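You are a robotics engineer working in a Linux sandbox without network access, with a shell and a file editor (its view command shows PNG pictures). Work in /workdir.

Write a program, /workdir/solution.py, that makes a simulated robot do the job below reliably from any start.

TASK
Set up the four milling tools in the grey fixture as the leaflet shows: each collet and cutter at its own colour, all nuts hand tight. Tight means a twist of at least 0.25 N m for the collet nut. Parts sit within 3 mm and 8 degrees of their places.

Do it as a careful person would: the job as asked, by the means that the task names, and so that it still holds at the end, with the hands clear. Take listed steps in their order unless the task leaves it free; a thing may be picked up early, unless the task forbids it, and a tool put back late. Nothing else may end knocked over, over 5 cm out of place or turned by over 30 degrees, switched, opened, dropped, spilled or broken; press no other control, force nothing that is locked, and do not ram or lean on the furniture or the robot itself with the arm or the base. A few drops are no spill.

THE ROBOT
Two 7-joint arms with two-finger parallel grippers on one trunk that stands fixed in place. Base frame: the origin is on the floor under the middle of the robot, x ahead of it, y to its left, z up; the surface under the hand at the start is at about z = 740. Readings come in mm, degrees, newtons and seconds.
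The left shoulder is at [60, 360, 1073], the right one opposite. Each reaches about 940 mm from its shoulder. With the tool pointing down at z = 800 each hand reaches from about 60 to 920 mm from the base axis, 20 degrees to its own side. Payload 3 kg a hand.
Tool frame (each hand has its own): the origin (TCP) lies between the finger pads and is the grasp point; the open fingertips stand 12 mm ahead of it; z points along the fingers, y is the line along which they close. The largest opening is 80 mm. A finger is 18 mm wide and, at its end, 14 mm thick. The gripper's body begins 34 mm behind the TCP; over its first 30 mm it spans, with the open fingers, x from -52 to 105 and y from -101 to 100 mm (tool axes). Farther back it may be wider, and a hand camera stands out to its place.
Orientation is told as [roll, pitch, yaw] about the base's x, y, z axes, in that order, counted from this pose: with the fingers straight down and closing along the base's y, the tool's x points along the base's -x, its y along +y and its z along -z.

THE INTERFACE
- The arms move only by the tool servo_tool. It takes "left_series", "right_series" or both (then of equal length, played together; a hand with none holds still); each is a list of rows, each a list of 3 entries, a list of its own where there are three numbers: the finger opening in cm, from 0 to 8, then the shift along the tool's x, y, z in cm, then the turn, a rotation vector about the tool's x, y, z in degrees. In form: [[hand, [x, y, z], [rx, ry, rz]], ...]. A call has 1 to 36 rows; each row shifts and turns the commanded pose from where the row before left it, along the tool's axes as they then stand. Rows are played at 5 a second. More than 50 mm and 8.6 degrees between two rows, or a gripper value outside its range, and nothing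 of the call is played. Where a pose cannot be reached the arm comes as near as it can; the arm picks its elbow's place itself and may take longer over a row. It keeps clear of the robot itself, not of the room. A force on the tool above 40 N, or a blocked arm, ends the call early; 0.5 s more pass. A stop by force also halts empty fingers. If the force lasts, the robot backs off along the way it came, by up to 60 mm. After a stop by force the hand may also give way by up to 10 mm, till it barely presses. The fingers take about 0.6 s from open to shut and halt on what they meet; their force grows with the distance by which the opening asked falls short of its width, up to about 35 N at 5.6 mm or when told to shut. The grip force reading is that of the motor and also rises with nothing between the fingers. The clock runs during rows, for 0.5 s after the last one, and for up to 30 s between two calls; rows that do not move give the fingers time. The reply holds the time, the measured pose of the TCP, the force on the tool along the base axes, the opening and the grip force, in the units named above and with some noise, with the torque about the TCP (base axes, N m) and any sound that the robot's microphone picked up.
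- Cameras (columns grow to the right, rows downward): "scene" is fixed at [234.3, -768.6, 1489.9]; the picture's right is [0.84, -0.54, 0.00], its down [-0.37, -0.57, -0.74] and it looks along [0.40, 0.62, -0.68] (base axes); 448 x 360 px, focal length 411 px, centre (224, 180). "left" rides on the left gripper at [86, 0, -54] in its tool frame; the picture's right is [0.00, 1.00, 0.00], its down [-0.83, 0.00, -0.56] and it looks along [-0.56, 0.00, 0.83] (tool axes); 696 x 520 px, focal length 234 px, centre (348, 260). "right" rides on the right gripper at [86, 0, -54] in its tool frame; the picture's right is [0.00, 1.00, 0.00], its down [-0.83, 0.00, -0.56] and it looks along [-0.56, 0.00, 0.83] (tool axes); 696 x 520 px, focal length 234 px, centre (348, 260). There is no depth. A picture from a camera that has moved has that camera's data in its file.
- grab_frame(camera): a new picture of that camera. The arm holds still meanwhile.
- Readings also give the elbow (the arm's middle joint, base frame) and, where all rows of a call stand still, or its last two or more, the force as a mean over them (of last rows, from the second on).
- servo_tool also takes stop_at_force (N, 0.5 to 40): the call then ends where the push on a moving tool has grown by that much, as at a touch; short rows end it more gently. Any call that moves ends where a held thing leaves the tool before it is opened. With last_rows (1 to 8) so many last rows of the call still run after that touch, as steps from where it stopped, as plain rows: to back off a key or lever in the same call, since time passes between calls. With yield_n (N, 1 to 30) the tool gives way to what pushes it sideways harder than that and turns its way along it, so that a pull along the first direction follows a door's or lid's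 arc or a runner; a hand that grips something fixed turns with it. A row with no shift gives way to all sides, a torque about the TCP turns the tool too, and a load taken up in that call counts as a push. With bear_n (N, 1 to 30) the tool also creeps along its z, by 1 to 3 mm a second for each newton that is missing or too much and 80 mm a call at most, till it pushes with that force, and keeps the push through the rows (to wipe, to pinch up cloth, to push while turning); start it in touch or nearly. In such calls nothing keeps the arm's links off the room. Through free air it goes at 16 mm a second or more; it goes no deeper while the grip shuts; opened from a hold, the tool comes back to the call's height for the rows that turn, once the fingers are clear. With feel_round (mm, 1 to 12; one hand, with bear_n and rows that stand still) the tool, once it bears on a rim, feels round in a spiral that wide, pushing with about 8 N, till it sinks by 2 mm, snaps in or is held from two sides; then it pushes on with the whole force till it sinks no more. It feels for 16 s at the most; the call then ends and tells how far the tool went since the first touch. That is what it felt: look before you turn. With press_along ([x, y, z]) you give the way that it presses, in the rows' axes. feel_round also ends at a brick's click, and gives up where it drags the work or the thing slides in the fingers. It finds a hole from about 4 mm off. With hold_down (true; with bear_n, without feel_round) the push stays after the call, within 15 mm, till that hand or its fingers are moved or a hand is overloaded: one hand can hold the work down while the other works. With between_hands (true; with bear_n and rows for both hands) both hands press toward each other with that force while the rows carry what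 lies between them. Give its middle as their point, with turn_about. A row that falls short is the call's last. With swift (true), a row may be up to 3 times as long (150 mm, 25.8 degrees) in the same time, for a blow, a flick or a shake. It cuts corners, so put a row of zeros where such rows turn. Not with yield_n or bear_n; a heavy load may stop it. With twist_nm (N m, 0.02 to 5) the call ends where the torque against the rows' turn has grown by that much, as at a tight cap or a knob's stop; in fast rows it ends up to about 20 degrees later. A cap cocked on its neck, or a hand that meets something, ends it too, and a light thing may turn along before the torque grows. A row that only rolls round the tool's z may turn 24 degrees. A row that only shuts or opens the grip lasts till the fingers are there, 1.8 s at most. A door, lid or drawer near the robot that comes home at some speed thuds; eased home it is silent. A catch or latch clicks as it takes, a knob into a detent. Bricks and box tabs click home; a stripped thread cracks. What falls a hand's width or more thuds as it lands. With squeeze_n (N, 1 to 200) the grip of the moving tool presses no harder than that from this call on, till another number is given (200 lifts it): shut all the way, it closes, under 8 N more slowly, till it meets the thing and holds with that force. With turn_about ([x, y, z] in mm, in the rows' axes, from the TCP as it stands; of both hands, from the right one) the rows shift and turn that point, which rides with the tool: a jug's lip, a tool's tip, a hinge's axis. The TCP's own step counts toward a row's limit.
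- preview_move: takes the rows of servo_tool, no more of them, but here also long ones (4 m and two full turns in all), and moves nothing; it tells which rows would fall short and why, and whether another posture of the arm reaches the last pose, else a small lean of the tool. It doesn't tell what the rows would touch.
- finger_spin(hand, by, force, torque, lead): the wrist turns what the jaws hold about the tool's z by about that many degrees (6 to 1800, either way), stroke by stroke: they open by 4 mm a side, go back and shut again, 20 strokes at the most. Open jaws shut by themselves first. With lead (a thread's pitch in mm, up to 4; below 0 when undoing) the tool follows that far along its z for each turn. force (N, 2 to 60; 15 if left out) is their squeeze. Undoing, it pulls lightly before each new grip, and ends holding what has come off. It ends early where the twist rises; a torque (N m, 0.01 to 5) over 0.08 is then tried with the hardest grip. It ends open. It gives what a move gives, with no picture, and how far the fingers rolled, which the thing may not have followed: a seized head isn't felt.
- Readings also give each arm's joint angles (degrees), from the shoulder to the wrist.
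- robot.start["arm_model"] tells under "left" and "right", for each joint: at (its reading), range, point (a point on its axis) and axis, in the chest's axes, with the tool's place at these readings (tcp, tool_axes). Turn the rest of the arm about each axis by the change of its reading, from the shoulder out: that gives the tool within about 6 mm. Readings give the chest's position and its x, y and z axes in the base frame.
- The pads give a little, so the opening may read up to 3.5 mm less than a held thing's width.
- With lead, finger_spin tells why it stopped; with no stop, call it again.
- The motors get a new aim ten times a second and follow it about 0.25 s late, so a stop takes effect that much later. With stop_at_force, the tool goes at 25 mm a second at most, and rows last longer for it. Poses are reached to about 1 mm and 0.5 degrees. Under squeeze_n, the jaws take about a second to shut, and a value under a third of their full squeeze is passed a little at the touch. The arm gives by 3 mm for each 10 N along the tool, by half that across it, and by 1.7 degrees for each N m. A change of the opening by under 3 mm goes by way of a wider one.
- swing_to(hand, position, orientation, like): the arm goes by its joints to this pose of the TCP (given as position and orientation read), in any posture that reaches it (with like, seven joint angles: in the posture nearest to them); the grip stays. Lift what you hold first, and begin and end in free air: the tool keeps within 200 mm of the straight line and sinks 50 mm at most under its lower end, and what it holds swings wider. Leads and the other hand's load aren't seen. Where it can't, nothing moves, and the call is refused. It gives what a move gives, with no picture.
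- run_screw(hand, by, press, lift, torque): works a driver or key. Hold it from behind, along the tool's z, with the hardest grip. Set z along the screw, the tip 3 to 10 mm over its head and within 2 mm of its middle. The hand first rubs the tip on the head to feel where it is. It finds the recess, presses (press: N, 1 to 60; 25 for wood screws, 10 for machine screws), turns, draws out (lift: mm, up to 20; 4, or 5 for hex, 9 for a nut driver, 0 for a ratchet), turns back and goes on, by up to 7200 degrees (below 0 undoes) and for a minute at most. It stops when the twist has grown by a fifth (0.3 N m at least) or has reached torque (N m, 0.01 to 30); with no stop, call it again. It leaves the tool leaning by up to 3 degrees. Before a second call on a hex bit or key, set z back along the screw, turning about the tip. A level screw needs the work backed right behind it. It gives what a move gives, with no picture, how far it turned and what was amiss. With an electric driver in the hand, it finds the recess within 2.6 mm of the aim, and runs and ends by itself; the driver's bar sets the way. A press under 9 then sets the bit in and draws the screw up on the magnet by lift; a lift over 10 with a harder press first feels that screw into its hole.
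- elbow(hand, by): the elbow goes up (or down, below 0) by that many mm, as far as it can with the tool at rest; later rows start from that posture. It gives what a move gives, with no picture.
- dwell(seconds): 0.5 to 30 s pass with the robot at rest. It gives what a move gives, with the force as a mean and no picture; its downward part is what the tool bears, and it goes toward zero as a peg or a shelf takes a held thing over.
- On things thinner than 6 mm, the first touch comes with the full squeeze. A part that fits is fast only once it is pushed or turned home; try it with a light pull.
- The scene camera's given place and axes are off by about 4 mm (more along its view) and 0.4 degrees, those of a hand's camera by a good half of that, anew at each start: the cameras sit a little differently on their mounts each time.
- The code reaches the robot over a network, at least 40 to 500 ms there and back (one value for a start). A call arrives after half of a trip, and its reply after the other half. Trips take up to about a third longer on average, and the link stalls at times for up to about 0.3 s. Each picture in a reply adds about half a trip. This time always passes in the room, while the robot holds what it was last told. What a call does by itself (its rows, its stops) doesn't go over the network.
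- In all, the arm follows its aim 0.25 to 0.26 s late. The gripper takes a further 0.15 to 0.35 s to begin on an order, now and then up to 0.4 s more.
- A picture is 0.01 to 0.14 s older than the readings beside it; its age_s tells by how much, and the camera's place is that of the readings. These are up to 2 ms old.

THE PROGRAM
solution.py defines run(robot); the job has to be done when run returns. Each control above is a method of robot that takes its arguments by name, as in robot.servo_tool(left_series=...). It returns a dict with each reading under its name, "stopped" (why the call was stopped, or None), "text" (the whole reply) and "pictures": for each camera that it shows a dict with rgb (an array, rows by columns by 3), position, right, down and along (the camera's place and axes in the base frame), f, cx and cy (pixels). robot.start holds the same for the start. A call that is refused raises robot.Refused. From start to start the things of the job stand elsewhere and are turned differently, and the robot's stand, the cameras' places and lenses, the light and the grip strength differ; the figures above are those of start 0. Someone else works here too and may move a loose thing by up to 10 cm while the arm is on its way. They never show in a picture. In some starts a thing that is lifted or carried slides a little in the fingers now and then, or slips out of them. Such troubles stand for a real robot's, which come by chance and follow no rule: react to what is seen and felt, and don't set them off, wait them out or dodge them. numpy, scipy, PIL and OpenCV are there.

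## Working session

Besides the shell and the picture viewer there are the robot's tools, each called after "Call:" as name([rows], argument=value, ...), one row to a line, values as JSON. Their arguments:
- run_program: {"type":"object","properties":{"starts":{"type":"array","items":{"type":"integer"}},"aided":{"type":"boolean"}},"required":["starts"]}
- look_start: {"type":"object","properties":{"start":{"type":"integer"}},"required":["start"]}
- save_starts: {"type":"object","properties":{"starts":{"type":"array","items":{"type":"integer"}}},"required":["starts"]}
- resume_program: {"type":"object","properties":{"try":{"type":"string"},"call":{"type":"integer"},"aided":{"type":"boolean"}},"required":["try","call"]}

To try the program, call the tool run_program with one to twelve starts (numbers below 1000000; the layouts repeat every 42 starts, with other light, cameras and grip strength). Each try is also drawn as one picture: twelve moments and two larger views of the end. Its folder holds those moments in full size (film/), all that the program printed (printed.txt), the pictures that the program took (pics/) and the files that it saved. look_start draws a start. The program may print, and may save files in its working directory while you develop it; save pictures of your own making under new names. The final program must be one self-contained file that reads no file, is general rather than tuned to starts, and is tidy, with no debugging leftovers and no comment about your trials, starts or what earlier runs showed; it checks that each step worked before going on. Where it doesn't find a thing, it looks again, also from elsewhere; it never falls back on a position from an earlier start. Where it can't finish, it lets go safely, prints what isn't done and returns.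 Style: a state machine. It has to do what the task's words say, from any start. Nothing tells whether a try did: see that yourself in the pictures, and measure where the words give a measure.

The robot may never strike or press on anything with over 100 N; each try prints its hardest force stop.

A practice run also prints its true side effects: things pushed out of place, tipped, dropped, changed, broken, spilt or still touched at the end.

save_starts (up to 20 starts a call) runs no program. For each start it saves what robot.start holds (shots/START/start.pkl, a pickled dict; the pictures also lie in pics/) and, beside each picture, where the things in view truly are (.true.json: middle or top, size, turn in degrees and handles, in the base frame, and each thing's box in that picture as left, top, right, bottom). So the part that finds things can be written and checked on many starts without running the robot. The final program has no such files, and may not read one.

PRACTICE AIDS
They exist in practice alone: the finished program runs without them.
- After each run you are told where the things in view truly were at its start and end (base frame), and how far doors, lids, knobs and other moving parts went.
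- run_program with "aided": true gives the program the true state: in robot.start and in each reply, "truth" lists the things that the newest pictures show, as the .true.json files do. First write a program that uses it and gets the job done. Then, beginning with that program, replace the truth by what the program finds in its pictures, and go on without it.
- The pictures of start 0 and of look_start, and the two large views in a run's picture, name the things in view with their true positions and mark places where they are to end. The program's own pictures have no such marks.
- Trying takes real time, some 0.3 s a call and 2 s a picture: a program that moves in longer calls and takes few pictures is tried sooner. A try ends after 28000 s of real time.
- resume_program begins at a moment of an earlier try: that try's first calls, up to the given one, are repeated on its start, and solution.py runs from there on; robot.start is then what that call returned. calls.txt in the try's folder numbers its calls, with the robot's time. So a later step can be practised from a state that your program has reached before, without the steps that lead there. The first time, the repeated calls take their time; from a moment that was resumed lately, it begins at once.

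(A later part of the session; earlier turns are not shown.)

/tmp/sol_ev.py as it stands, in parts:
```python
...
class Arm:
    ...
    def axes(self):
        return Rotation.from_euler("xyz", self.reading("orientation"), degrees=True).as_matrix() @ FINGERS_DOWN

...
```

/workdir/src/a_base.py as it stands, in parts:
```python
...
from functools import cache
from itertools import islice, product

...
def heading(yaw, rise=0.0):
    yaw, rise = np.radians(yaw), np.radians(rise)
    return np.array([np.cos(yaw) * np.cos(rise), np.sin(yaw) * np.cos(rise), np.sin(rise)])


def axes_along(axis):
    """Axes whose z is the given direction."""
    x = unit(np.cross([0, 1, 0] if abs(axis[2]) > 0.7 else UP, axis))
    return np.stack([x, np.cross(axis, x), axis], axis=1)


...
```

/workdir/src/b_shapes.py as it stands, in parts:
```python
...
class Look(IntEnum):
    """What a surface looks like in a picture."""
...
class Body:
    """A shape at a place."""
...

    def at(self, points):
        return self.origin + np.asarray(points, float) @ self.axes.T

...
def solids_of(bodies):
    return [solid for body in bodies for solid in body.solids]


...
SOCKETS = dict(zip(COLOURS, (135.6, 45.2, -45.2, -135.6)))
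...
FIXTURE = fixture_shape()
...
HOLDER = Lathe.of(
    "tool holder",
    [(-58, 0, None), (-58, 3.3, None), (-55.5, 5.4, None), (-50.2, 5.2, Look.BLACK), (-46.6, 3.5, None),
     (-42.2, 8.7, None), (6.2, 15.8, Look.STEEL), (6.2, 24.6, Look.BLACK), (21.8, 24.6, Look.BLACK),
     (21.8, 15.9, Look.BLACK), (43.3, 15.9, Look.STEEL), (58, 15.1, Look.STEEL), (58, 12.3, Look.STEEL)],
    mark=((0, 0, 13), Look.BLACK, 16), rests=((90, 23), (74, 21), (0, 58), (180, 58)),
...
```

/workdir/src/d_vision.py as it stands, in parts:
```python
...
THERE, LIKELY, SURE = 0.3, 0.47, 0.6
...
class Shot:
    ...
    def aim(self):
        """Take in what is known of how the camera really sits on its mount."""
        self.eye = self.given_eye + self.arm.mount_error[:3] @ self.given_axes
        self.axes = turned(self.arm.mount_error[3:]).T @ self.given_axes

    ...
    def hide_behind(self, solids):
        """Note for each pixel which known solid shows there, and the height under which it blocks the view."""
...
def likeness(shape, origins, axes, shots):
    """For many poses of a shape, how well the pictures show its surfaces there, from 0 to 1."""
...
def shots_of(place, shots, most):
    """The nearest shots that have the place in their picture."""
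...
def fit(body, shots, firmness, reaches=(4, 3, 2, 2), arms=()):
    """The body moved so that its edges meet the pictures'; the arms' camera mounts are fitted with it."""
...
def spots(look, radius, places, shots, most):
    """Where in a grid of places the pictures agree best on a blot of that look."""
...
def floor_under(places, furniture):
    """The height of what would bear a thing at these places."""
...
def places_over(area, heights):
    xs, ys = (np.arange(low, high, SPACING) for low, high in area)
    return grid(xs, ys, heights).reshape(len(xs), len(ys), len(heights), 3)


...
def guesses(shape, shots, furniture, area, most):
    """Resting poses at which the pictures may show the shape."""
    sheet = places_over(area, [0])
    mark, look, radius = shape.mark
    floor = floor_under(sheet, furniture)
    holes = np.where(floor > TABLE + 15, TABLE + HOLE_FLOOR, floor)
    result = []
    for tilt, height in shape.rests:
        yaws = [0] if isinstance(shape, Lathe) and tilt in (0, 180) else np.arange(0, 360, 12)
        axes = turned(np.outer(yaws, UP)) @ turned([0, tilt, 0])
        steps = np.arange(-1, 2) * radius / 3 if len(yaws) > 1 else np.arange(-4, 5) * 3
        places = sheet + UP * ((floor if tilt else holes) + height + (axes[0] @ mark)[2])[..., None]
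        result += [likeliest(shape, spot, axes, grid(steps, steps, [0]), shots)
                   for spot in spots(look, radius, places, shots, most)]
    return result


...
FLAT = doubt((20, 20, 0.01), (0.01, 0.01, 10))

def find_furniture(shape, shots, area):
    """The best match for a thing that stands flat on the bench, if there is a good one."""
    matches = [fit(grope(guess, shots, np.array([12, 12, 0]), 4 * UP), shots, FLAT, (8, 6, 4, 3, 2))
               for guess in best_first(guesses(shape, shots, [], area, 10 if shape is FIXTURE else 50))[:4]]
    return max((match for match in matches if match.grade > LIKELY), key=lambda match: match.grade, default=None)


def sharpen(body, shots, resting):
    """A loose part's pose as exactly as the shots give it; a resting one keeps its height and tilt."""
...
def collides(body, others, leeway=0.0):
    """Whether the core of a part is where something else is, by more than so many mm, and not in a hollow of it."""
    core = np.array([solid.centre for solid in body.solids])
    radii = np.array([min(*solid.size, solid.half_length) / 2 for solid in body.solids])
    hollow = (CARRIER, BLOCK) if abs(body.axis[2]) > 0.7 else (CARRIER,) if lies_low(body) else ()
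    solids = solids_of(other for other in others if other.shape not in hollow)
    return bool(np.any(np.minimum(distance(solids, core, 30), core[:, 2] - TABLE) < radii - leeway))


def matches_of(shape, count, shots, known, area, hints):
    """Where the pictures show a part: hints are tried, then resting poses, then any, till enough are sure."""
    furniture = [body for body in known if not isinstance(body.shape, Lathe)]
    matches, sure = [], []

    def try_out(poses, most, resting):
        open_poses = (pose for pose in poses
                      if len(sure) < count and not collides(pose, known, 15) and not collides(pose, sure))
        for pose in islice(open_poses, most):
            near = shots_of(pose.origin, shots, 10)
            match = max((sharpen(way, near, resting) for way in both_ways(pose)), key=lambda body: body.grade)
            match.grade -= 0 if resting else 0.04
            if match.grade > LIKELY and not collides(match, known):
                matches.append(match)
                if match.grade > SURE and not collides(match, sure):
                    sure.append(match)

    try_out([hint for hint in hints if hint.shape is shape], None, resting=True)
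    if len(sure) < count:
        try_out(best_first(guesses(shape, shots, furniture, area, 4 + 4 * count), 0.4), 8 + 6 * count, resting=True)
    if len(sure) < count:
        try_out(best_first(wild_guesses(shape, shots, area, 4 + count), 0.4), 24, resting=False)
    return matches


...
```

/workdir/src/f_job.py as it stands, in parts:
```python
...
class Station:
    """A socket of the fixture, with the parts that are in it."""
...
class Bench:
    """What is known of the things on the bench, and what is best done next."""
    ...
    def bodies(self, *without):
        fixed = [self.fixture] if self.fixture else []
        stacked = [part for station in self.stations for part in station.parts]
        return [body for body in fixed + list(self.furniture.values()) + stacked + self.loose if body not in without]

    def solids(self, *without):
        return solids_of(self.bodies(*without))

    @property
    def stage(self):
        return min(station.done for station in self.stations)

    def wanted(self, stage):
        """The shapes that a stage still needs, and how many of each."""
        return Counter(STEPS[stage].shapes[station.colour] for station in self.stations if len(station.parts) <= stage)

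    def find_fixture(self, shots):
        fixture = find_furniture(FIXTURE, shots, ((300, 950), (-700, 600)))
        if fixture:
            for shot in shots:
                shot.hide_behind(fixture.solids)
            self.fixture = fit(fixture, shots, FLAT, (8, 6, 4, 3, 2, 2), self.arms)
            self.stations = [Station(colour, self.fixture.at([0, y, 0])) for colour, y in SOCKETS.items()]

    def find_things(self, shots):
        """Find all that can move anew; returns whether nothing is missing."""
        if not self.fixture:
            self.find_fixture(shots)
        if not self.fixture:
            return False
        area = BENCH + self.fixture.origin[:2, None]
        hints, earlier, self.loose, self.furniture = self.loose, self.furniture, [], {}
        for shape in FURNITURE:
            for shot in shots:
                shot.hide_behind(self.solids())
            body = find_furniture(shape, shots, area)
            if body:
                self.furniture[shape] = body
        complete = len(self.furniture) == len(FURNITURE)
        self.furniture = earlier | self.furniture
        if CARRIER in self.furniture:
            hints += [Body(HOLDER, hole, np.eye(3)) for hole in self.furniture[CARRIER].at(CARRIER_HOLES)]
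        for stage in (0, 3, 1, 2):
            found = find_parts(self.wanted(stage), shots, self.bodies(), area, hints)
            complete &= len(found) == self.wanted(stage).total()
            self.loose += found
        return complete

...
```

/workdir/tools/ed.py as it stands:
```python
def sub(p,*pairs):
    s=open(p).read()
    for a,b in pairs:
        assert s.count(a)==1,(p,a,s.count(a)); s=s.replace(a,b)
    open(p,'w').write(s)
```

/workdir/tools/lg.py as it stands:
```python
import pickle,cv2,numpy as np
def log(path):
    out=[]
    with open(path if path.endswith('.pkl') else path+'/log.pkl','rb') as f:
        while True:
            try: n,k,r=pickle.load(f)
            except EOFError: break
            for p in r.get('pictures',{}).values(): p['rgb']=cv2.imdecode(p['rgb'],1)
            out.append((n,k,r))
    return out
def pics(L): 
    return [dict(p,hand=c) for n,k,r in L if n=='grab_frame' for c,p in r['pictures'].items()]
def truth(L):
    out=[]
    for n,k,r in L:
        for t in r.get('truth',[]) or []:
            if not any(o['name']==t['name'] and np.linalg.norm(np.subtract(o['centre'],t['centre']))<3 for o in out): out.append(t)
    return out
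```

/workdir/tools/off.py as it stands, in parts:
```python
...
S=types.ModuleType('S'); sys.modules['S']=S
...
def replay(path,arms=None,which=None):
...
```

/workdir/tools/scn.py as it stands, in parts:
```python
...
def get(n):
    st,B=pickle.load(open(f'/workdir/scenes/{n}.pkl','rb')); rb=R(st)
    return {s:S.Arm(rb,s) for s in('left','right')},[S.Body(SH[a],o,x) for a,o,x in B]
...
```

```bash
cd /workdir; sed -n 330,620p src/f_job.py
```

```text
            raise Setback(f"there is no way to set the {self.held.shape.name} down")
        self.hover(drops[0], rise)
        self.check_hold()
        return drops[0]

    def grip(self, shape, width):
        """Shut the fingers on a part. To move a small one aside, any hold will do."""
        self.arm.set_fingers(0)
        least = width - 4.5 if self.station or shape is HOLDER else EMPTY
        if not least < self.arm.width < width + 3:
            raise Setback(f"the {shape.name} is not between the fingers")

    def holds(self):
        return self.held is not None and self.arm.width > EMPTY

    def check_hold(self):
        if not self.holds():
            raise Setback(f"the {self.held.shape.name} has slipped out of the hand")

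    def let_go(self, opening):
        self.arm.set_fingers(opening)
        self.held = None
        self.arm.rise(HOVER)

    def go_above(self, height, width, roll=None):
        """Bring a hand, fingers straight down and rolled about so far, over this height at the station."""
        handle, target = Body(NUT, np.zeros(3), FINGERS_DOWN), Target(np.r_[self.station.foot[:2], height])
        choices = {}
        for arm in self.arms:
            poses = drops_of(arm, handle, width, target, self.bench.solids(*self.station.parts))
            if len(poses):
                off = arm.linkage.roll(poses.postures) - (arm.linkage.roll(arm.posture) if roll is None else roll)
                choices[arm] = poses.charged(np.abs(off) / 10 + 4 * (arm is not self.arm))[0]
        if not choices:
            raise Setback(f"{self.station} can't be reached from above")
        self.use(min(choices, key=lambda arm: choices[arm].costs))
        self.hover(choices[self.arm], 55)
        return choices[self.arm]

    def reach_round(self, height, width, roll):
        """Put the open fingers round the station's newest part, with the TCP this high above its origin."""
        part = self.station.parts[-1]
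        pose = self.go_above(part.origin[2] + height, width, roll)
        self.arm.set_fingers(width + WIDE)
        if self.arm.glide(pose.places, pose.axes, step=5, stop_at_force=6):
            raise Setback(f"the hand touched something beside the {part.shape.name}")
        self.arm.settle(pose.places, pose.axes, 1.0)
        return pose

    def turn_nut(self, pose, by, step, twist):
        """Roll back to the pose, grip the nut anew and turn it on; returns whether the twist rose that far."""
        arm = self.arm
        arm.opening = pose.widths + WIDE
        ahead = (turn_between(arm.axes, pose.axes)[2] + 20) % 360 - 20
        if ahead > 2:
            arm.roll(-ahead, 24)
        arm.settle(pose.places, pose.axes, 1.3)
        self.grip(NUT, pose.widths)
        return bool(arm.roll(by, step, twist_nm=twist))

    # -------- the states

    def survey(self):
        """Find the things from above; if any is missing or the last search did not help, look from elsewhere too."""
        shots, aside = [], np.r_[25 * heading(137 * self.searches) * min(self.searches, 1), 0, 0]
        self.searches += 1
        for views in VIEWS:
            for arm in sorted(self.arms, key=lambda arm: arm is not self.arm):
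                self.use(arm)
                shots += self.look_from(views[arm.side] + aside)
            if self.bench.find_things(shots) and self.searches < 3:
                break
        if not self.bench.fixture:
            raise Setback("the fixture is not to be seen")
        return State.CHOOSE

    def choose(self):
        if self.bench.stage == len(STEPS) or self.moves == self.MOST_MOVES:
            return State.FINISH
        self.move = self.bench.next_move(self.arm)
        if not self.move:
            print("No part that is due can be found and reached.")
            return State.SURVEY if self.searches < self.MOST_SEARCHES else State.FINISH
        self.moves, self.tries, self.station = self.moves + 1, 0, self.move.target.station
        return State.PICK

    def pick(self):
        """Make sure from close by that the part is still there, take it and lift it."""
        arm, planned, pick = self.move.arm, self.move.part, self.move.pick
        self.use(arm)
        self.bench.failed_picks.append(pick)
        self.hover(pick)
        part = self.bench.review(planned, arm.shoot(), (3, 3, 0.1), (0.1, 0.1, 2))
        if part.grade < THERE or np.linalg.norm(part.origin - planned.origin) > 6:
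            raise Setback(f"the {part.shape.name} is no longer where it was")
        place = pick.places + part.origin - planned.origin
        arm.set_fingers(pick.openings)
        arm.settle(place + UP * 45, pick.axes, 1.2)
        if arm.glide(place, pick.axes, step=4, stop_at_force=6) and arm.place[2] > place[2] + 2:
            raise Setback(f"the hand touched something above the {part.shape.name}")
        self.grip(part.shape, pick.widths)
        self.held = part.within(arm.place, arm.axes)
        self.held.origin[1] = planned.within(pick.places, pick.axes).origin[1]
        self.bench.loose.remove(planned)
        self.searches = 0
        way_out = self.bench.way_out(part)
        if way_out.any():
            arm.glide(arm.place + way_out + UP * 3, step=3, stop_at_force=10)
        arm.rise(HOVER)
        self.check_hold()
        self.bench.failed_picks.pop()
        return State.INSERT if self.station else State.PUT_DOWN

    def look_at_hold(self, shot):
        """Learn how the part sits in the fingers, in case it slid; returns it as it stands in the room."""
        arm = self.arm

        def seen(swung, shift, pitch):
            part = self.held.carried(np.zeros(3), turned([0, swung, 0])).carried(arm.place, arm.axes)
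            return self.bench.review(part, shot, (shift, 0.2, shift), (0.2, pitch, 0.2), arm.axes)

        kept = seen(0, 0.6, 1.2)
        slid = max((seen(swung, 3, 3) for swung in (0, -9, 9, -18, 18)), key=lambda part: part.grade)
        part = slid if slid.grade > kept.grade + (0.14 if self.tries < 2 else 0.03) else kept
        self.held = part.within(arm.place, arm.axes)
        return part

    def lower_onto_bench(self, height, opening):
        """Lower the held part till it rests, at most to a little under this height, and let go."""
        arm = self.arm
        way = self.held.carried(arm.place, arm.axes).origin[2] - height
        arm.glide(arm.place - UP * (way + 1.5), step=3, stop_at_force=7 if self.held.shape is HOLDER else 3)
        part = self.held.carried(arm.place, arm.axes)
        self.let_go(opening)
        return part

    def put_down(self):
        """Set the part on a free spot, from where it can be taken better, and see how it came to rest."""
        pose = self.carry_to(self.move.target, 40)
        part = self.lower_onto_bench(self.move.target.origin[2], pose.openings)
        shots = self.look_from([(*(part.origin[:2] - 30 * heading(yaw)[:2]), 940, yaw, 10) for yaw in (-70, 0, 70)])
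        area = part.origin[:2, None] + [-100, 100]
        found = find_parts({part.shape: 1}, shots, self.bench.bodies(), area, [])
        self.bench.loose += found
        return State.CHOOSE if found else State.SURVEY

    def insert(self):
        """Line the part up over its station by sight, and lower it in by touch."""
        arm, station, step = self.arm, self.station, STEPS[self.station.done]
        self.tries += 1
        if self.tries > self.MOST_TRIES:
            raise Setback(f"the {self.held.shape.name} does not go in")
        pose = self.carry_to(self.move.target, step.mouth + 30 - step.caught)
        shot = arm.shoot()
        part = self.look_at_hold(shot)
        if angle_between(part.axis, UP) > 8:
            return State.INSERT
        centre = station.foot
        if station.parts:
            holder = self.bench.review(station.parts[0], shot, (0.7, 0.7, 0.1), 0.1, before=[part])
            centre = np.r_[holder.origin[:2], TABLE]
        axes = tilting(part.axis, 0) @ arm.axes
        foot, feel = centre - axes @ self.held.origin, min(1 + 3 * self.tries, 10)
        arm.settle(foot + UP * (step.mouth + 4), axes, 0.7)

        def lands():
            touched = arm.glide(np.r_[arm.place[:2], foot[2] + step.seated - 6], step=2, stop_at_force=step.touch)
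            self.check_hold()
            return touched and arm.place[2] < foot[2] + step.caught and np.hypot(*(arm.place - foot)[:2]) < feel + 3

        landed = lands()
        if not landed and arm.place[2] > foot[2] + step.caught:
            arm.hold_still(3, bear_n=8, feel_round=feel, press_along=(-UP @ arm.axes).tolist())
            landed = lands()
        if not landed:
            arm.rise(foot[2] + step.mouth + 30 - arm.place[2])
            return State.INSERT
        self.let_go(pose.openings)
        station.parts.append(station.seated(step))
        self.tries = 0
        return State.CHECK

    def check(self):
        """Feel with the fingertips how high the station's newest part stands."""
        station, step = self.station, STEPS[self.station.done]
        part = station.parts[-1]
        pose = self.go_above(part.origin[2] + part.shape.top + FINGERTIP, step.probe)
        self.arm.set_fingers(step.probe)
        self.arm.glide(pose.places - UP * 7, pose.axes, step=2.5, stop_at_force=4)
        self.proud = self.arm.place[2] - pose.places[2]
        self.arm.rise(55 - min(self.proud, 0))
        if self.proud < -4:
            station.parts.pop()
            raise Setback(f"the {part.shape.name} is not at its station")
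        slack = part.shape is NUT and not station.tight and self.tries < self.MOST_TRIES
        if self.proud < 2 and not slack:
            print(f"The {part.shape.name} is in place at {station}.")
            station.done += 1
            return State.CHOOSE
        self.tries += 1
        if self.tries > 2 * self.MOST_TRIES:
            return State.FINISH
        return step.fasten if self.proud < step.caught - step.seated else State.PRESS

    def press(self):
        """Work a part that has caught on something down into its place."""
        shape = self.station.parts[-1].shape
        height, width = shape.grips[0][:2]
        self.reach_round(height + 4 + self.proud, width, 45 * (-1) ** self.tries)
        self.grip(shape, width)
        self.arm.rise(1.5)
        self.arm.hold_still(3, bear_n=8, feel_round=4)
        self.let_go(width + WIDE)
        return State.CHECK

    def seat(self):
        """Turn the holder to and fro under a light push until its slots take the keys."""
        pose = self.reach_round(52, 32, -100)
        self.grip(HOLDER, 32)
        for way in (1, 1, 1, -1, -1, -1):
            if self.arm.roll(66 * way, 2, wait=3, bear_n=10, twist_nm=0.4) or self.arm.place[2] < pose.places[2] - 6:
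                break
        self.let_go(32 + WIDE)
        return State.CHECK

    def tighten(self):
        """Run the nut down, pull it tight slowly, and prove it. The hand keeps its height, clear of the cutters."""
        pose = self.reach_round(17, 42, -132)
        for _ in range(9):
            if self.turn_nut(pose, 264, 24, PROOF_TWIST):
                self.turn_nut(pose, 60, 2, FULL_TWIST)
                self.station.tight = self.turn_nut(pose, 9, 1, PROOF_TWIST)
                if self.station.tight:
                    break
        self.let_go(42 + WIDE)
        return State.CHECK

    def recover(self):
        """Free the hand; then see to the station at work, or look at everything anew."""
        arm, station = self.arm, self.station
        if self.holds():
            arm.rise(20)
            targets = self.bench.spots_for(self.held.carried(arm.place, arm.axes), arm)
            self.move = replace(self.move, target=min(targets, key=lambda target: self.drop_poses(target).least))
            return State.PUT_DOWN
        if self.held and station and np.hypot(*(self.held.carried(arm.place, arm.axes).origin - station.foot)[:2]) < 20:
            station.parts.append(station.seated(STEPS[station.done]))
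        self.let_go(arm.width + WIDE)
        if self.setbacks > self.MOST_SETBACKS:
            return State.FINISH
        return State.CHECK if station and len(station.parts) > station.done else State.SURVEY

    def finish(self):
        """Let go, draw both arms back, and tell what is done and what is not."""
        try:
            if self.held:
                self.lower_onto_bench(TABLE, self.arm.width + NARROW)
            for arm in self.arms:
                self.park(arm)
        except Setback as setback:
            print(f"The arms are not drawn back: {setback}")
        if not self.bench.stations:
            print("Not done: nothing is set up, as the fixture was not found.")
        for station in self.bench.stations:
            missing = [step.shapes[station.colour].name for step in STEPS[station.done:]]
            if missing:
                print(f"Not done at {station}: {', '.join(missing)}.")
            elif not station.tight:
                print(f"Not done at {station}: the nut did not prove tight.")
            else:
                print(f"Done at {station}: the nut withstood a twist of {PROOF_TWIST} N m.")
        return State.DONE


def run(robot):
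    Job(robot).run()
```

```bash
cd /workdir/tools; cat build.sh; echo ----; cat allv.py; echo ----; cat dry.py; echo ----; cat miss.py; echo ---; cat ed.py; echo; cat dev.py; ls ../runs; ls scenes ../scenes 2>/dev/null; cat /tmp/d33.txt | tail -30
```

```text
#!/bin/bash
# build.sh [dev [state.pkl]] : concatenates src/*.py into solution.py (with the logging shim if dev)
cd /workdir
cat src/*.py > solution.py
if [ "$1" = dev ]; then cat tools/dev.py >> solution.py; fi
if [ -n "$2" ]; then python3 -c "print('RESUME='+repr(open('$2','rb').read()))" >> solution.py; fi
if [ -n "$DROPS" ]; then echo "DROPS=\"$DROPS\".split()" >> solution.py; fi
if [ -n "$FLIPS" ]; then echo "FLIPS=\"$FLIPS\".split()" >> solution.py; fi
if [ -n "$SCOOPS" ]; then echo "SCOOPS=\"$SCOOPS\".split()" >> solution.py; fi
----
# vision check against the truth (as the program does it) + scene cache
from off import *
import pickle
for path in sys.argv[1:]:
    t0=time.time(); L,arms,shots=replay(path,which=range(16)); B=S.Bench(list(arms.values())); ok=B.find_things(shots); F=B.bodies()
    T=truth(L[:shots[-1].call+1]); n=int(path.split('start')[-1])%42; o=[]; worst=0
    for t in T:
        nm=tname(t)
        if nm in('leaflet','plywood carrier','collet block','riser pin'): continue
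        c=[b for b in F if b.shape.name==nm]; b=min(c,key=lambda b:np.linalg.norm(b.origin-tcentre(t))) if c else None
        if b is None or np.linalg.norm(b.origin-tcentre(t))>8: o.append(f'**MISS {nm} {t["centre"]} {t["tilt"]}**'); continue
        e=np.linalg.norm(b.origin-tcentre(t)); a=abs(S.angle_between(b.axis,S.UP)-t['tilt']); worst=max(worst,e)
        if e>2.2 or a>2.5 or b.grade<0.54: o.append(f'[{nm} {t["centre"]} tilt {t["tilt"]}: e{e:.1f} a{a:.0f} g{b.grade:.2f}]')
    print(n,ok,len(F),'%.0fs'%(time.time()-t0),*[f'{b.grade:.2f}' for b in F[:4]],f'worst {worst:.1f}',*o,flush=True)
    st={k:v for k,v in L[0][2].items() if k!='pictures'}
    pickle.dump((st,[(b.shape.name,b.origin,b.axes) for b in F]),open(f'/workdir/scenes/{n}.pkl','wb'))
----
# dry run of the planner on cached scenes (no physics)
from scn import *
from dataclasses import replace
def dry(n,verbose=False):
    arms,F=get(n); A=list(arms.values()); B=S.Bench(A); B.fixture=F[0]; B.furniture={b.shape:b for b in F[1:4]}; B.loose=F[4:]
    B.stations=[S.Station(c,F[0].at([0,y,0])) for c,y in S.SOCKETS.items()]; out=A[1]; o=[]; t0=time.time()
    while B.stage<4 and len(o)<26:
        m=B.next_move(out)
        if not m: o.append(f'**STUCK {[(p.shape.name,p.origin.round().tolist()) for p in B.loose if p.shape in B.wanted(B.stage)]}**'); break
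        out=m.arm; B.loose.remove(m.part); st=m.target.station
        lean=S.angle_between(m.pick.axes[:,2],-S.UP)
        tag=f'{m.arm.side[0]}{m.cost:.0f}'+(f'/{lean:.0f}' if lean>15 and m.part.shape is not S.HOLDER else '')
        if st:
            st.parts.append(st.seated(S.STEPS[st.done])); st.done+=1; o.append(tag+(' |' if B.stage==st.done else ''))
        else:
            held=m.part.within(m.pick.places,m.pick.axes); d=S.drops_of(m.arm,held,m.pick.widths,m.target,B.solids())[0]
            B.loose.append(held.carried(d.places,d.axes)); o.append(f'[{m.part.shape.name.split()[-1]}@{m.part.origin[0]:.0f},{m.part.origin[1]:.0f} w{m.pick.widths} {tag}]')
    print(n,'%.0fs'%(time.time()-t0),*o,flush=True)
if __name__=='__main__':
    for n in sys.argv[1:]: dry(int(n))
----
# why a part was missed
from off import *
from scn import get
ims=[]
for n,name,pos in eval(sys.argv[1]):
    path=glob.glob(f'../runs/03[345]_start{n}')+glob.glob(f'../runs/011_start{n}')
    L,arms,shots=replay(path[0],which=range(16)); B=S.Bench(list(arms.values())); B.find_fixture(shots); F=get(n)[1]
    t=min(truth(L),key=lambda t:np.linalg.norm(np.subtract(t['centre'][:2],pos))); sh={'h':S.HOLDER,'n':S.NUT}[name]
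    known=F[:4]+([b for b in F if b.shape is S.HOLDER] if name=='n' else [])
    for s in shots: s.hide_behind(S.solids_of(known))
    b=S.Body(sh,np.array(t['centre'],float),S.axes_along(S.heading(t['yaw'],90-t['tilt']))); near=S.shots_of(b.origin,shots,10)
    m=S.sharpen(b,near,True); print(n,t['centre'],t['yaw'],t['tilt'],'from truth',m.origin,m.axis,'g%.2f'%m.grade,'collides',[k.shape.name for k in known if S.collides(m,[k])],'like',S.likeness(sh,m.origin[None],m.axes[None],near), 'found near:',[(x.origin,x.axis) for x in F if x.shape is sh and np.linalg.norm(x.origin-b.origin)<90])
    G=S.best_first(S.guesses(sh,shots,F[:4],S.BENCH+B.fixture.origin[:2,None],20),0.3)
    for i,g in enumerate(G):
        if np.linalg.norm(g.origin-b.origin)<45 and i<45:
            r=S.sharpen(g,near,True); print('    guess',i,g.origin,g.axis,round(g.grade,2),'->',r.origin.round(),r.axis,'%.2f'%r.grade)
    for s in near[:4]:
        u=s.project(b.origin)[0].astype(int); im=s.rgb.copy()
        e=b.shape.outline((s.eye-m.origin)@m.axes); P=m.at(e[:,:3]); P=P[s.locate(P)[2]]
        x0=np.clip(u[0]-70,0,696-140); y0=np.clip(u[1]-70,0,520-140); c=cv2.resize(im[y0:y0+140,x0:x0+140],None,fx=2,fy=2,interpolation=cv2.INTER_CUBIC)
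        for p in s.project(P)[0][::2]: cv2.circle(c,tuple(((p-[x0,y0])*2+1).astype(int).tolist()),0,(255,0,255),-1)
        cv2.putText(c,str(n),(3,15),0,.5,(255,255,0),1); ims.append(c)
mont(ims,4,scale=0.8)
---
def sub(p,*pairs):
    s=open(p).read()
    for a,b in pairs:
        assert s.count(a)==1,(p,a,s.count(a)); s=s.replace(a,b)
    open(p,'w').write(s)



# ---- dev shim
import pickle as _pk, time as _tm, traceback as _tb
np.set_printoptions(precision=1,suppress=True,linewidth=170)
class _Log:
    def __init__(s,r):
        s._r=r; s.start=r.start; s.Refused=r.Refused; s.f=open('log.pkl','wb'); s.truth=r.start.get('truth'); s.n=0; s.last=r.start
        s._w('start',{},r.start)
    def _w(s,name,k,rep):
        rep=dict(rep)
        if 'pictures' in rep: rep['pictures']={c:{**p,'rgb':cv2.imencode('.png',p['rgb'])[1]} for c,p in rep['pictures'].items()}
        _pk.dump((name,k,rep),s.f); s.f.flush()
    def __getattr__(s,name):
        def f(**k):
            try: rep=getattr(s._r,name)(**k)
            except s.Refused as e:
                s._w(name,k,{'refused':str(e)}); raise
            s.n+=1; s._w(name,k,rep); s.truth=rep.get('truth',s.truth)
            if 't' in rep: s.last=rep
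            if name!='grab_frame' and (rep.get('stopped') or 'feel_round' in k or name=='finger_spin' or 'twist_nm' in k):
                h=k.get('hand') or ('left' if 'left_series' in k else 'right')
                _t('      #%d'%s.n,name[:6],[x for x in k if x in Arm.STOPS],str(rep['stopped'])[:70],'z',rep[h+'_position'][2],'F',rep[h+'_contact_force'],'w',rep[h+'_gripper_width'],rep.get('fingers rolled',''))
            if rep.get('sound') or rep.get('sounds'): _t('      #%d sound'%s.n,rep.get('sound') or rep.get('sounds'))
            return rep
        return f
_T=open('trace.txt','w')
def _t(*a): print(*a,file=_T,flush=True)
_N={'ball nose cutter':'red cutter','taper cutter':'yellow cutter','end cutter':'green cutter','roughing cutter':'blue cutter'}
def _err(b):
    c=[t for t in _L.truth or [] if _N.get(t['name'],t['name'])==b.shape.name]
    if not c: return ''
    t=min(c,key=lambda t:np.linalg.norm(t['centre']-b.origin))
    o=b.at([0,0,t['size'][2]/2-35]) if 'cutter' in t['name'] else b.origin
    return f"err {o-t['centre']} tilt {angle_between(b.axis,UP):.1f}/{t['tilt']}"
def _wrap(name):
    f=getattr(Job,name)
    def g(s):
        m=s.move
        _t(f"#{_L.n} t={_L.last['t']:.0f} cpu={_tm.process_time():.0f} {name}",*([m.part.shape.name,m.part.origin,m.arm.side,f'cost {m.cost:.1f} w{m.pick.widths} lean {angle_between(m.pick.axes[:,2],-UP):.0f}',m.target.station.colour.name if m.target.station else 'aside'] if name=='pick' else []))
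        if name=='choose': _pk.dump((_L.n,[(b.shape.name,b.origin,b.axes) for b in s.bench.bodies()],[(x.done,len(x.parts)) for x in s.bench.stations],[a.mount_error for a in s.arms]),open('state%04d.pkl'%_L.n,'wb'))
        try: r=f(s)
        except Setback as e: _t('   SETBACK',e); raise
        if name=='check': _t(f'   proud {s.proud:.1f}',_err(s.station.parts[-1]))
        if name=='put_down' and r is State.CHOOSE: _t('   rests',s.bench.loose[-1].origin,round(s.bench.loose[-1].grade,2),_err(s.bench.loose[-1]))
        if name=='survey': _t('   found',len(s.bench.furniture),len(s.bench.loose),'least',min([round(b.grade,2) for b in s.bench.loose],default=0),[a.mount_error for a in s.arms])
        return r
    g.__wrapped__=f; setattr(Job,name,g)
for _s in State:
    if _s.value: _wrap(_s.value)
_review=Bench.review; _quiet=[0]
def _rec(s,body,shot,r,a,k,tag=''):
    _t(f'   see #{_L.n} {body.shape.name} g={r.grade:.2f}{tag} moved',r.origin-body.origin,f'{angle_between(r.axis,body.axis):.1f}',_err(r))
    _pk.dump((_L.n,(body.shape.name,body.origin,body.axes),[(b.shape.name,b.origin,b.axes) for b in s.bodies(body)+list(k.get('before',()))],a,shot.arm.mount_error),_RV); _RV.flush()
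def _rv(s,body,shot,*a,**k):
    r=_review(s,body,shot,*a,**k)
    if _quiet[0]: _quiet.append((body,r,a,k))
    else: _rec(s,body,shot,r,a,k)
    return r
_lah=Job.look_at_hold
def _lh(s,shot):
    _quiet[:]=[1]; r=_lah(s,shot); q=_quiet[1:]; _quiet[:]=[0]
    _rec(s.bench,q[0][0],shot,r,q[0][2],q[0][3],f' (kept {q[0][1].grade:.2f} slid {max(x[1].grade for x in q[1:]):.2f})'); return r
Job.look_at_hold=_lh
_RV=open('reviews.pkl','wb')
Bench.review=_rv
def run(robot):
    global _L
    _L=_Log(robot); job=Job(_L); Job.MOST_SETBACKS=8
    if 'RESUME' in globals():
        SH={s.name:s for s in [FIXTURE,*FURNITURE,HOLDER,NUT,*COLLETS.values(),*CUTTERS.values()]}
        n,B,done,me=_pk.loads(RESUME); B=[Body(SH[a],o,x) for a,o,x in B]; b=job.bench; b.fixture=B.pop(0)
        while B and B[0].shape in FURNITURE: x=B.pop(0); b.furniture[x.shape]=x
        for (c,y),(d,np_) in zip(SOCKETS.items(),done):
            st=Station(c,b.fixture.at([0,y,0]),[B.pop(0) for _ in range(np_)],d); b.stations.append(st)
            if d: st.foot[:2]=st.parts[-1].origin[:2]
        b.loose=B
        for a,m in zip(job.arms,me): a.mount_error=m
        job.arm=max(job.arms,key=lambda a:np.abs(a.posture-Arm.PARK).max())
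        sv=Job.survey
        def first(s): Job.survey=sv; return State.CHOOSE
        Job.survey=first
    drops=list(globals().get('DROPS',[]))
    if drops:
        Job.MOST_SETBACKS=8+len(drops)
        trav=Job.travel
        def trav2(s,arm,posture,place=None,axes=None):
            kind=s.held and next((d for d in drops if s.held.shape.name.replace(' ','_').endswith(d)),None)
            if kind in drops and arm is s.arm and s.station:
                p=s.held.carried(arm.place,arm.axes).origin; goal=s.station.foot
                arm.glide(arm.place+UP*50); arm.glide(arm.place+[-50,0,0])
                drops.remove(kind); _t('   FORCED DROP',kind,s.held.carried(arm.place,arm.axes).origin); arm.set_fingers(arm.width+30); arm.set_fingers(0); raise Setback('forced drop')
            return trav(s,arm,posture,place,axes)
        Job.travel=trav2
    flips=list(globals().get('FLIPS',[]))
    if flips:
        nm=Bench.next_move
        def nm2(b,out):
            while flips:
                parts=[p for p in b.loose if p.shape.name.replace(' ','_').endswith(flips[0])]
                p=max(parts,key=lambda p:round(angle_between(p.axis,UP)/30)*1000-np.linalg.norm(p.origin[:2]-[500,0])); t=angle_between(p.axis,UP)
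                if t>135: _t('   FLIPPED',flips.pop(0)); continue
                tilt=74 if t<45 else 135 if p.shape is NUT else 156; h=-(p.shape.hull@heading(0,90-tilt)).min()
                m=b.best_move([x for x in parts if abs(angle_between(x.axis,UP)-t)<20],lambda part,arm:[Target(np.r_[b.spots_for(part,arm)[0].origin[:2],TABLE+h],tilt)],out)
                if m: return m
                _t('   CANNOT FLIP',flips.pop(0))
            return nm(b,out)
        Bench.next_move=nm2
    scoops=list(globals().get('SCOOPS',[]))
    if scoops:
        po=picks_of
        def po2(part,solids):
            P=po(part,solids)
            if part.shape.name.replace(' ','_') in scoops and 45<angle_between(part.axis,UP)<135 and not flips: return P[P.holds<0]
            return P
        globals()['picks_of']=po2
        pd=Job.put_down
        def pd2(s):
            n=s.held.shape.name.replace(' ','_')
            if s.move.pick.holds<0 and n in scoops: scoops.remove(n); _t('   SCOOPED',n,'w',s.arm.width)
            return pd(s)
        Job.put_down=pd2
    if globals().get('SURVEY_ONLY'):
        for arm in job.arms: job.use(arm); job.look_from(VIEWS[0][arm.side])
        return
    try: job.run()
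    except Exception: _t(_tb.format_exc()); print(_tb.format_exc()[-600:])
    _t(f"end #{_L.n} t={_L.last['t']:.0f} cpu={_tm.process_time():.0f} setbacks {job.setbacks}")
002_start1
005_start0
006_start0
007_start0
008_start0
009_start0
010_start0
011_start1
011_start12
011_start13
011_start15
011_start18
011_start2
011_start24
011_start32
011_start35
011_start38
011_start4
011_start41
012_start0
013_start2
013_start24
014_start1
015_start1
016_start1
017_start12
017_start15
018_start15
019_start15
020_start15
021_start24
022_start24
023_start24
024_start77
025_start74
026_start46
027_start55
028_start46
029_start80
030_start687284
030_start858165
031_start496105
031_start665563
031_start943317
032_start943317
033_start0
033_start10
033_start11
033_start14
033_start16
033_start17
033_start3
033_start5
033_start6
033_start7
033_start8
033_start9
034_start19
034_start20
034_start21
034_start22
034_start23
034_start25
034_start26
034_start27
034_start28
035_start29
035_start30
035_start31
035_start33
035_start34
035_start36
035_start37
035_start39
035_start40
../scenes:
0.pkl
1.pkl
10.pkl
11.pkl
12.pkl
13.pkl
14.pkl
15.pkl
16.pkl
17.pkl
18.pkl
19.pkl
2.pkl
20.pkl
21.pkl
22.pkl
23.pkl
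24.pkl
25.pkl
26.pkl
27.pkl
28.pkl
29.pkl
3.pkl
30.pkl
31.pkl
32.pkl
33.pkl
34.pkl
35.pkl
36.pkl
37.pkl
38.pkl
39.pkl
4.pkl
40.pkl
41.pkl
5.pkl
6.pkl
7.pkl
8.pkl
9.pkl
0 59s [nut@758,-89 w42.0 r5] r3 l6 [holder@579,25 w32.0 l3] l2 [holder@804,25 w28.0 l4] l4 | l1 r2 r1 r1 | r0 r0 r0 r0 | r2 r3 r4/20 **STUCK [('collet nut', [875.0, -56.0, 752.0])]**
3 46s r3 l4 [holder@712,-117 w16.0 r6] r3 [holder@668,101 w16.0 l9] l2 | l1 r2 r1 r1 | r0 r0 r0 r1 | r2/20 r2/20 l3/20 r6 |
5 53s l4 [holder@841,192 w28.0 l4] l3 [holder@666,108 w16.0 l5] r4 [holder@741,-47 w16.0 r7] l5 | l1 r2 r1 r2/20 | r0 r0 r0 r0 | r2 l2/20 r4 r4/30 |
6 49s r3 l4 l10 [holder@835,275 w28.0 l4] l3 | l1 r2 r1 r9/24 | r0 r0 r0 r0 | r2 r2/20 r2/20 l4/20 |
7 54s l4 r5 [holder@736,336 w32.0 l3] l3 [holder@761,66 w28.0 l2] l3 | r2 r1 r1 r2 | r0 r0 r0 r0 | r2 r3/20 r2/20 r2/20 |
8 59s r3 l4 [holder@760,82 w28.0 l3] l3 [holder@710,-43 w16.0 r6] r3 | r1 r1 r1 r1 | r0 r0 r0 r0 | r2 r3 r2/20 r2/20 |
9 46s r3 r8 [holder@822,231 w16.0 l5] l3 [holder@704,80 w16.0 l5] l3 | l1 r2 r1 r1 | r0 r0 r0 r0 | r2 r2/20 l2 r5 |
10 54s r4 l7 [holder@808,176 w16.0 l4] l3 [holder@722,-31 w16.0 l9] l2 | r2 r1 r1 r1 | r0 r0 r0 r0 | r2 r2/20 r3/20 r3/30 |
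11 18s r2 l4 [holder@762,135 w16.0 l6] l3 **STUCK []**
14 20s l4 r6 [holder@529,45 w28.0 r2] r2 **STUCK []**
16 62s l4 [holder@767,8 w28.0 l3] l3 [holder@863,171 w28.0 l4] l4 [holder@626,337 w16.0 l4] l3 | r2 r1 r1 r1 | r0 r0 r0 r0 | r2/20 r3/20 r3 r3/30 |
17 47s r3 r5 [holder@840,213 w16.0 l6] l3 [holder@753,49 w28.0 l6] l4 | r2 r1 r1/20 r2/20 | r0 r0 r0 r0 | r3/20 r5/20 r5 l6/30 |
```

```bash
cd /workdir/tools; cat off.py scn.py; ls -t /tmp/*.txt | head; cat /tmp/v3*.txt 2>/dev/null | cut -c1-260
```

```text
"""offline access to the program's parts and logs"""
import sys,glob,types,time
sys.path.insert(0,'/workdir/tools')
import os
os.environ.setdefault('OMP_NUM_THREADS','1'); os.environ.setdefault('OPENBLAS_NUM_THREADS','1')
import numpy as np, cv2
from lg import log,truth
from vz import mont
np.set_printoptions(precision=2,suppress=True,linewidth=170)
S=types.ModuleType('S'); sys.modules['S']=S
for f in sorted(glob.glob('/workdir/src/*.py')): exec(compile(open(f).read(),f,'exec'),S.__dict__)
class R:
    Refused=Exception
    def __init__(s,st): s.start=st
def replay(path,arms=None,which=None):
    L=log(path); rb=R(L[0][2]); arms=arms or {s:S.Arm(rb,s) for s in('left','right')}; shots=[]; last=L[0][2]; n_=0
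    for i,(n,k,r) in enumerate(L):
        if n=='grab_frame':
            if which is None or n_ in which:
                a=arms[k['camera']]; a.reply=last; sh=S.Shot(a,r['pictures'][k['camera']]); sh.rgb=r['pictures'][k['camera']]['rgb']; sh.call=i; sh.truth=r.get('truth'); sh.hide_behind([]); shots.append(sh)
            n_+=1
        elif 'left_position' in r: last=r
    return L,arms,shots
def draw(sh,bodies,scale=2,col=(255,0,255),all=False):
    im=cv2.resize(sh.rgb,None,fx=scale,fy=scale,interpolation=cv2.INTER_CUBIC)
    for b in bodies:
        P=b.at(b.shape.outline((sh.eye-b.origin)@b.axes)[:,:3]); uv,d=sh.project(P); ok=(d>20) if all else sh.locate(P)[2]
        for u,v in np.round((uv[ok]+.5)*scale-.5).astype(int):
            if 0<=u<im.shape[1]-1 and 0<=v<im.shape[0]-1: im[v:v+1+(scale>2),u:u+1+(scale>2)]=col
    return im
def yaw(b): return np.degrees(np.arctan2(b.axes[1,0],b.axes[0,0]))
NAMES={'ball nose cutter':'red cutter','taper cutter':'yellow cutter','end cutter':'green cutter','roughing cutter':'blue cutter'}
def tname(t): return NAMES.get(t['name'],t['name'])
def taxis(t): return S.heading(t['yaw'],90-t['tilt'])
def tcentre(t):
    c=np.array(t['centre'])
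    return c+taxis(t)*(35-t['size'][2]/2) if 'cutter' in t['name'] else c
# caches the scenes found in survey logs
from ev import *
import pickle
os.makedirs('/workdir/scenes',exist_ok=True)
SH={s.name:s for s in [S.FIXTURE,*S.FURNITURE,S.HOLDER,S.NUT,*S.COLLETS.values(),*S.CUTTERS.values()]}
def get(n):
    st,B=pickle.load(open(f'/workdir/scenes/{n}.pkl','rb')); rb=R(st)
    return {s:S.Arm(rb,s) for s in('left','right')},[S.Body(SH[a],o,x) for a,o,x in B]
if __name__=='__main__':
  for path in sys.argv[1:]:
    L,arms,shots,F,_=scene(path,range(16)); n=int(path.split('start')[-1])%42
    st={k:v for k,v in L[0][2].items() if k!='pictures'}
    pickle.dump((st,[(b.shape.name,b.origin,b.axes) for b in F]),open(f'/workdir/scenes/{n}.pkl','wb')); print(n,len(F),end='; ')
/tmp/d33.txt
/tmp/v34.txt
/tmp/v33.txt
/tmp/a.txt
/tmp/ev.txt
/tmp/dry2.txt
/tmp/dry1.txt
/tmp/l0.txt
/tmp/e1.txt
/tmp/w1.txt
0 True 20 41s 0.60 0.69 0.72 0.58 worst 1.6 [blue collet [624.0, -461.0, 763.0] tilt 0: e0.9 a0 g0.54]
10 True 20 45s 0.58 0.71 0.68 0.63 worst 1.6
11 False 19 35s 0.58 0.70 0.70 0.62 worst 1.3 **MISS tool holder [488.0, 370.0, 763.0] 90**
14 False 19 26s 0.58 0.71 0.71 0.57 worst 1.5 **MISS tool holder [845.0, -69.0, 765.0] 90**
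16 True 20 13s 0.61 0.66 0.72 0.56 worst 2.3 [red collet [674.0, -396.0, 757.0] tilt 0: e2.3 a0 g0.61] [blue cutter [694.0, -571.0, 780.0] tilt 0: e2.2 a0 g0.66]
17 True 20 21s 0.60 0.70 0.74 0.58 worst 2.1
3 True 20 50s 0.59 0.72 0.68 0.58 worst 1.9 **MISS tool holder [489.0, 251.0, 763.0] 90**
5 True 20 24s 0.59 0.64 0.72 0.59 worst 2.1
6 True 20 21s 0.58 0.71 0.71 0.59 worst 1.7
7 True 20 25s 0.59 0.67 0.73 0.61 worst 1.6
8 True 20 18s 0.59 0.64 0.70 0.58 worst 1.4
9 True 20 47s 0.57 0.65 0.68 0.58 worst 1.6 [blue collet [513.0, -454.0, 763.0] tilt 0: e1.0 a0 g0.54]
19 True 20 23s 0.60 0.64 0.67 0.62 worst 1.5
20 True 20 61s 0.58 0.73 0.67 0.61 worst 1.2
21 True 20 24s 0.58 0.68 0.70 0.59 worst 1.9
22 True 20 28s 0.59 0.69 0.72 0.60 worst 2.4 [blue collet [636.0, -535.0, 763.0] tilt 0: e2.4 a0 g0.56]
23 True 20 17s 0.59 0.66 0.73 0.63 worst 1.5
25 True 20 18s 0.61 0.71 0.75 0.58 worst 1.4
26 False 19 27s 0.61 0.68 0.73 0.59 worst 1.3 **MISS tool holder [517.0, 74.0, 763.0] 90**
27 False 19 31s 0.60 0.68 0.69 0.56 worst 1.4 **MISS tool holder [698.0, 273.0, 763.0] 90**
28 True 20 17s 0.59 0.73 0.74 0.58 worst 1.6
29 False 19 31s 0.56 0.69 0.77 0.57 worst 2.0 **MISS collet nut [848.0, -298.0, 752.0] 0**
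30 False 0 2s worst 0.0 **MISS tool holder [483.0, -12.0, 763.0] 90** **MISS red collet [671.0, -472.0, 763.0] 0** **MISS red cutter [617.0, -537.0, 779.0] 0** **MISS tool holder [472.0, 130.0, 763.0] 90** **MISS yellow collet [556.0, -390.0, 757.0] 0** **MISS
31 True 20 35s 0.60 0.68 0.73 0.59 worst 1.4
33 True 20 35s 0.59 0.72 0.70 0.62 worst 1.6
34 True 20 16s 0.60 0.72 0.72 0.60 worst 1.0
36 True 20 25s 0.59 0.68 0.68 0.58 worst 2.1
37 True 20 27s 0.57 0.73 0.79 0.55 worst 1.7
39 True 20 18s 0.59 0.68 0.72 0.62 worst 1.9
40 True 20 18s 0.61 0.68 0.70 0.60 worst 1.4
```

```bash
cd /workdir/tools; cat > spot.py <<'E'
from off import *
from scn import get
for n,pos in [(3,(489,251)),(11,(488,370)),(27,(698,273)),(26,(517,74)),(14,(845,-69))]:
    path=glob.glob(f'../runs/03[345]_start{n}')
    L,arms,shots=replay(path[0],which=range(16)); B=S.Bench(list(arms.values())); B.find_fixture(shots); F=get(n)[1]
    t=min(truth(L),key=lambda t:np.linalg.norm(np.subtract(t['centre'][:2],pos)))
    for s in shots: s.hide_behind(S.solids_of(F[:4]))
    c=np.array(t['centre'],float); near=S.shots_of(c,shots,10)
    m=max((S.sharpen(S.Body(S.HOLDER,c,S.axes_along(S.heading(y,0))),near,True) for y in range(0,360,20)),key=lambda b:b.grade)
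    print(n,c,'best',m.origin,m.axis,'%.2f'%m.grade,'like',S.likeness(S.HOLDER,m.origin[None],m.axes[None],near),'mark',m.at(S.HOLDER.mark[0]),[k.shape.name for k in F if S.collides(m,[k])])
    sheet=S.places_over(S.BENCH+B.fixture.origin[:2,None],[0]); pl=sheet+S.UP*(S.floor_under(sheet,F[:4])+23)[...,None]
    sp=S.spots(S.Look.BLACK,16,pl,shots,80)
    print('   spots',len(sp),[(i,(m.axes.T@(p-m.origin))[[2,0]].round().tolist()) for i,p in enumerate(sp) if np.linalg.norm(p-c)<75])
E
python3 spot.py
```

```text
3 [489. 251. 763.] best [488.84 251.08 762.55] [0.97 0.23 0.  ] 0.67 like [0.65] mark [501.49 254.06 762.56] ['tool holder']
   spots 80 [(4, [13.0, -15.0]), (17, [54.0, 0.0]), (26, [15.0, 9.0]), (41, [-49.0, -0.0]), (61, [37.0, -21.0]), (66, [65.0, -23.0]), (70, [17.0, 33.0])]
11 [488. 370. 763.] best [488.09 369.17 762.68] [ 0.97  0.26 -0.  ] 0.70 like [0.7] mark [500.64 372.55 762.66] []
   spots 80 [(17, [13.0, -16.0]), (21, [17.0, 12.0]), (24, [56.0, 6.0]), (50, [-52.0, 2.0])]
27 [698. 273. 763.] best [697.65 272.97 763.56] [-0.89 -0.45  0.  ] 0.66 like [0.68] mark [686.04 267.13 763.56] []
   spots 80 [(5, [13.0, 18.0]), (7, [10.0, -16.0]), (20, [51.0, 12.0]), (23, [-49.0, -0.0]), (27, [-8.0, 2.0]), (31, [47.0, -13.0]), (38, [35.0, 34.0]), (46, [15.0, 48.0]), (53, [62.0, 34.0])]
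26 [517.  74. 763.] best [516.54  74.8  762.66] [-0.11  0.99  0.01] 0.66 like [0.68] mark [515.09  87.72 762.8 ] ['tool holder']
   spots 80 [(1, [15.0, -14.0]), (6, [19.0, 18.0]), (7, [-53.0, -10.0]), (19, [39.0, -13.0]), (23, [-9.0, -11.0]), (33, [42.0, 11.0]), (35, [-58.0, 14.0]), (41, [-31.0, 3.0]), (46, [-6.0, 16.0]), (50, [-30.0, -25.0]), (54, [64.0, -7.0]), (78, [-56.0, -34.0])]
14 [845. -69. 765.] best [843.48 -69.2  765.28] [ 0.98 -0.2  -0.  ] 0.67 like [0.67] mark [856.23 -71.74 765.23] []
   spots 80 [(1, [19.0, 13.0]), (3, [20.0, -15.0]), (6, [-8.0, -37.0]), (16, [-48.0, -0.0]), (17, [-28.0, -20.0]), (20, [-5.0, -12.0]), (29, [-31.0, -46.0]), (54, [41.0, 1.0]), (64, [-6.0, 16.0]), (68, [14.0, 37.0]), (69, [-11.0, -62.0]), (70, [43.0, -27.0]), (75, [17.0, -40.0])]
```

```bash
cd /workdir/tools; cp -r ../src /workdir/tools/src_v1b; python3 - <<'E'
from ed import sub
sub('../src/b_shapes.py',
('''    def at(self, points):
        return self.origin''','''    @property
    def bulk(self):
        """Its solids, without the small ones."""
        volumes = np.array([solid.half_length * np.prod(solid.size) for solid in self.shape.solids])
        return list(compress(self.solids, volumes > 0.04 * volumes.sum()))

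    def at(self, points):
        return self.origin'''))
sub('../src/a_base.py',('from itertools import islice, product','from itertools import compress, islice, product'))
sub('../src/d_vision.py',
('steps = np.arange(-1, 2) * radius / 3 if len(yaws) > 1','steps = np.linspace(-radius, radius, 7) if len(yaws) > 1'),
('''def find_furniture(shape, shots, area):
    """The best match for a thing that stands flat on the bench, if there is a good one."""''','''def find_furniture(shape, shots, area, least):
    """The best match for a thing that stands flat on the bench, if its grade is high enough."""'''),
('if match.grade > LIKELY), key=lambda match: match.grade, default=None)','if match.grade > least), key=lambda match: match.grade, default=None)'),
('''    core = np.array([solid.centre for solid in body.solids])
    radii = np.array([min(*solid.size, solid.half_length) / 2 for solid in body.solids])
''','''    core = np.array([solid.centre for solid in body.bulk])
    radii = np.array([min(*solid.size, solid.half_length) / 2 for solid in body.bulk])
'''),
('    solids = solids_of(other for other in others if other.shape not in hollow)\n','    solids = [solid for other in others if other.shape not in hollow for solid in other.bulk]\n'),
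('guesses(shape, shots, furniture, area, 4 + 4 * count), 0.4), 8 + 6 * count, resting=True)','guesses(shape, shots, furniture, area, 15 * count), 0.4), 8 + 6 * count, resting=True)'))
sub('../src/f_job.py',
('''        fixture = find_furniture(FIXTURE, shots, ((300, 950), (-700, 600)))
        if fixture:
            for shot in shots:
                shot.hide_behind(fixture.solids)
            self.fixture = fit(fixture, shots, FLAT, (8, 6, 4, 3, 2, 2), self.arms)
            self.stations = [Station(colour, self.fixture.at([0, y, 0])) for colour, y in SOCKETS.items()]
''','''        """Find the fixture, and learn from it how the cameras sit on their mounts."""
        fixture = find_furniture(FIXTURE, shots, ((300, 950), (-700, 600)), THERE)
        if not fixture:
            return
        for shot in shots:
            shot.hide_behind(fixture.solids)
        fixture = fit(fixture, shots, FLAT, (8, 6, 4, 3, 2, 2), self.arms)
        if fixture.grade > LIKELY:
            self.fixture = fixture
            self.stations = [Station(colour, fixture.at([0, y, 0])) for colour, y in SOCKETS.items()]
            return
        for shot in shots:
            shot.arm.mount_error = np.zeros(6)
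            shot.aim()
            shot.hide_behind([])
'''),
('body = find_furniture(shape, shots, area)','body = find_furniture(shape, shots, area, LIKELY)'))
E
grep -n "find_furniture" *.py | grep -v final_v1
(python3 allv.py ../runs/033_start3 ../runs/033_start11 ../runs/033_start14 ../runs/035_start30 > /tmp/v1.txt 2>&1 &
python3 allv.py ../runs/034_start26 ../runs/034_start27 ../runs/035_start29 > /tmp/v2.txt 2>&1; wait); cut -c1-400 /tmp/v1.txt /tmp/v2.txt
```

```text
ev.py:5:    F=[S.find_furniture(S.FIXTURE,shots,((300,950),(-700,600)))]; area=S.BENCH+F[0].origin[:2,None]
ev.py:10:        F.append(S.find_furniture(sh,shots,area))
3 True 20 74s 0.59 0.72 0.68 0.58 worst 1.9
11 True 20 51s 0.58 0.70 0.70 0.62 worst 1.3
14 True 20 45s 0.58 0.71 0.71 0.57 worst 1.5
30 True 20 39s 0.60 0.66 0.68 0.62 worst 1.5
26 True 20 37s 0.61 0.68 0.73 0.59 worst 1.4
27 True 20 51s 0.60 0.68 0.69 0.56 worst 1.4 **MISS tool holder [698.0, 273.0, 763.0] 90**
29 True 20 48s 0.56 0.69 0.77 0.57 worst 2.0
```

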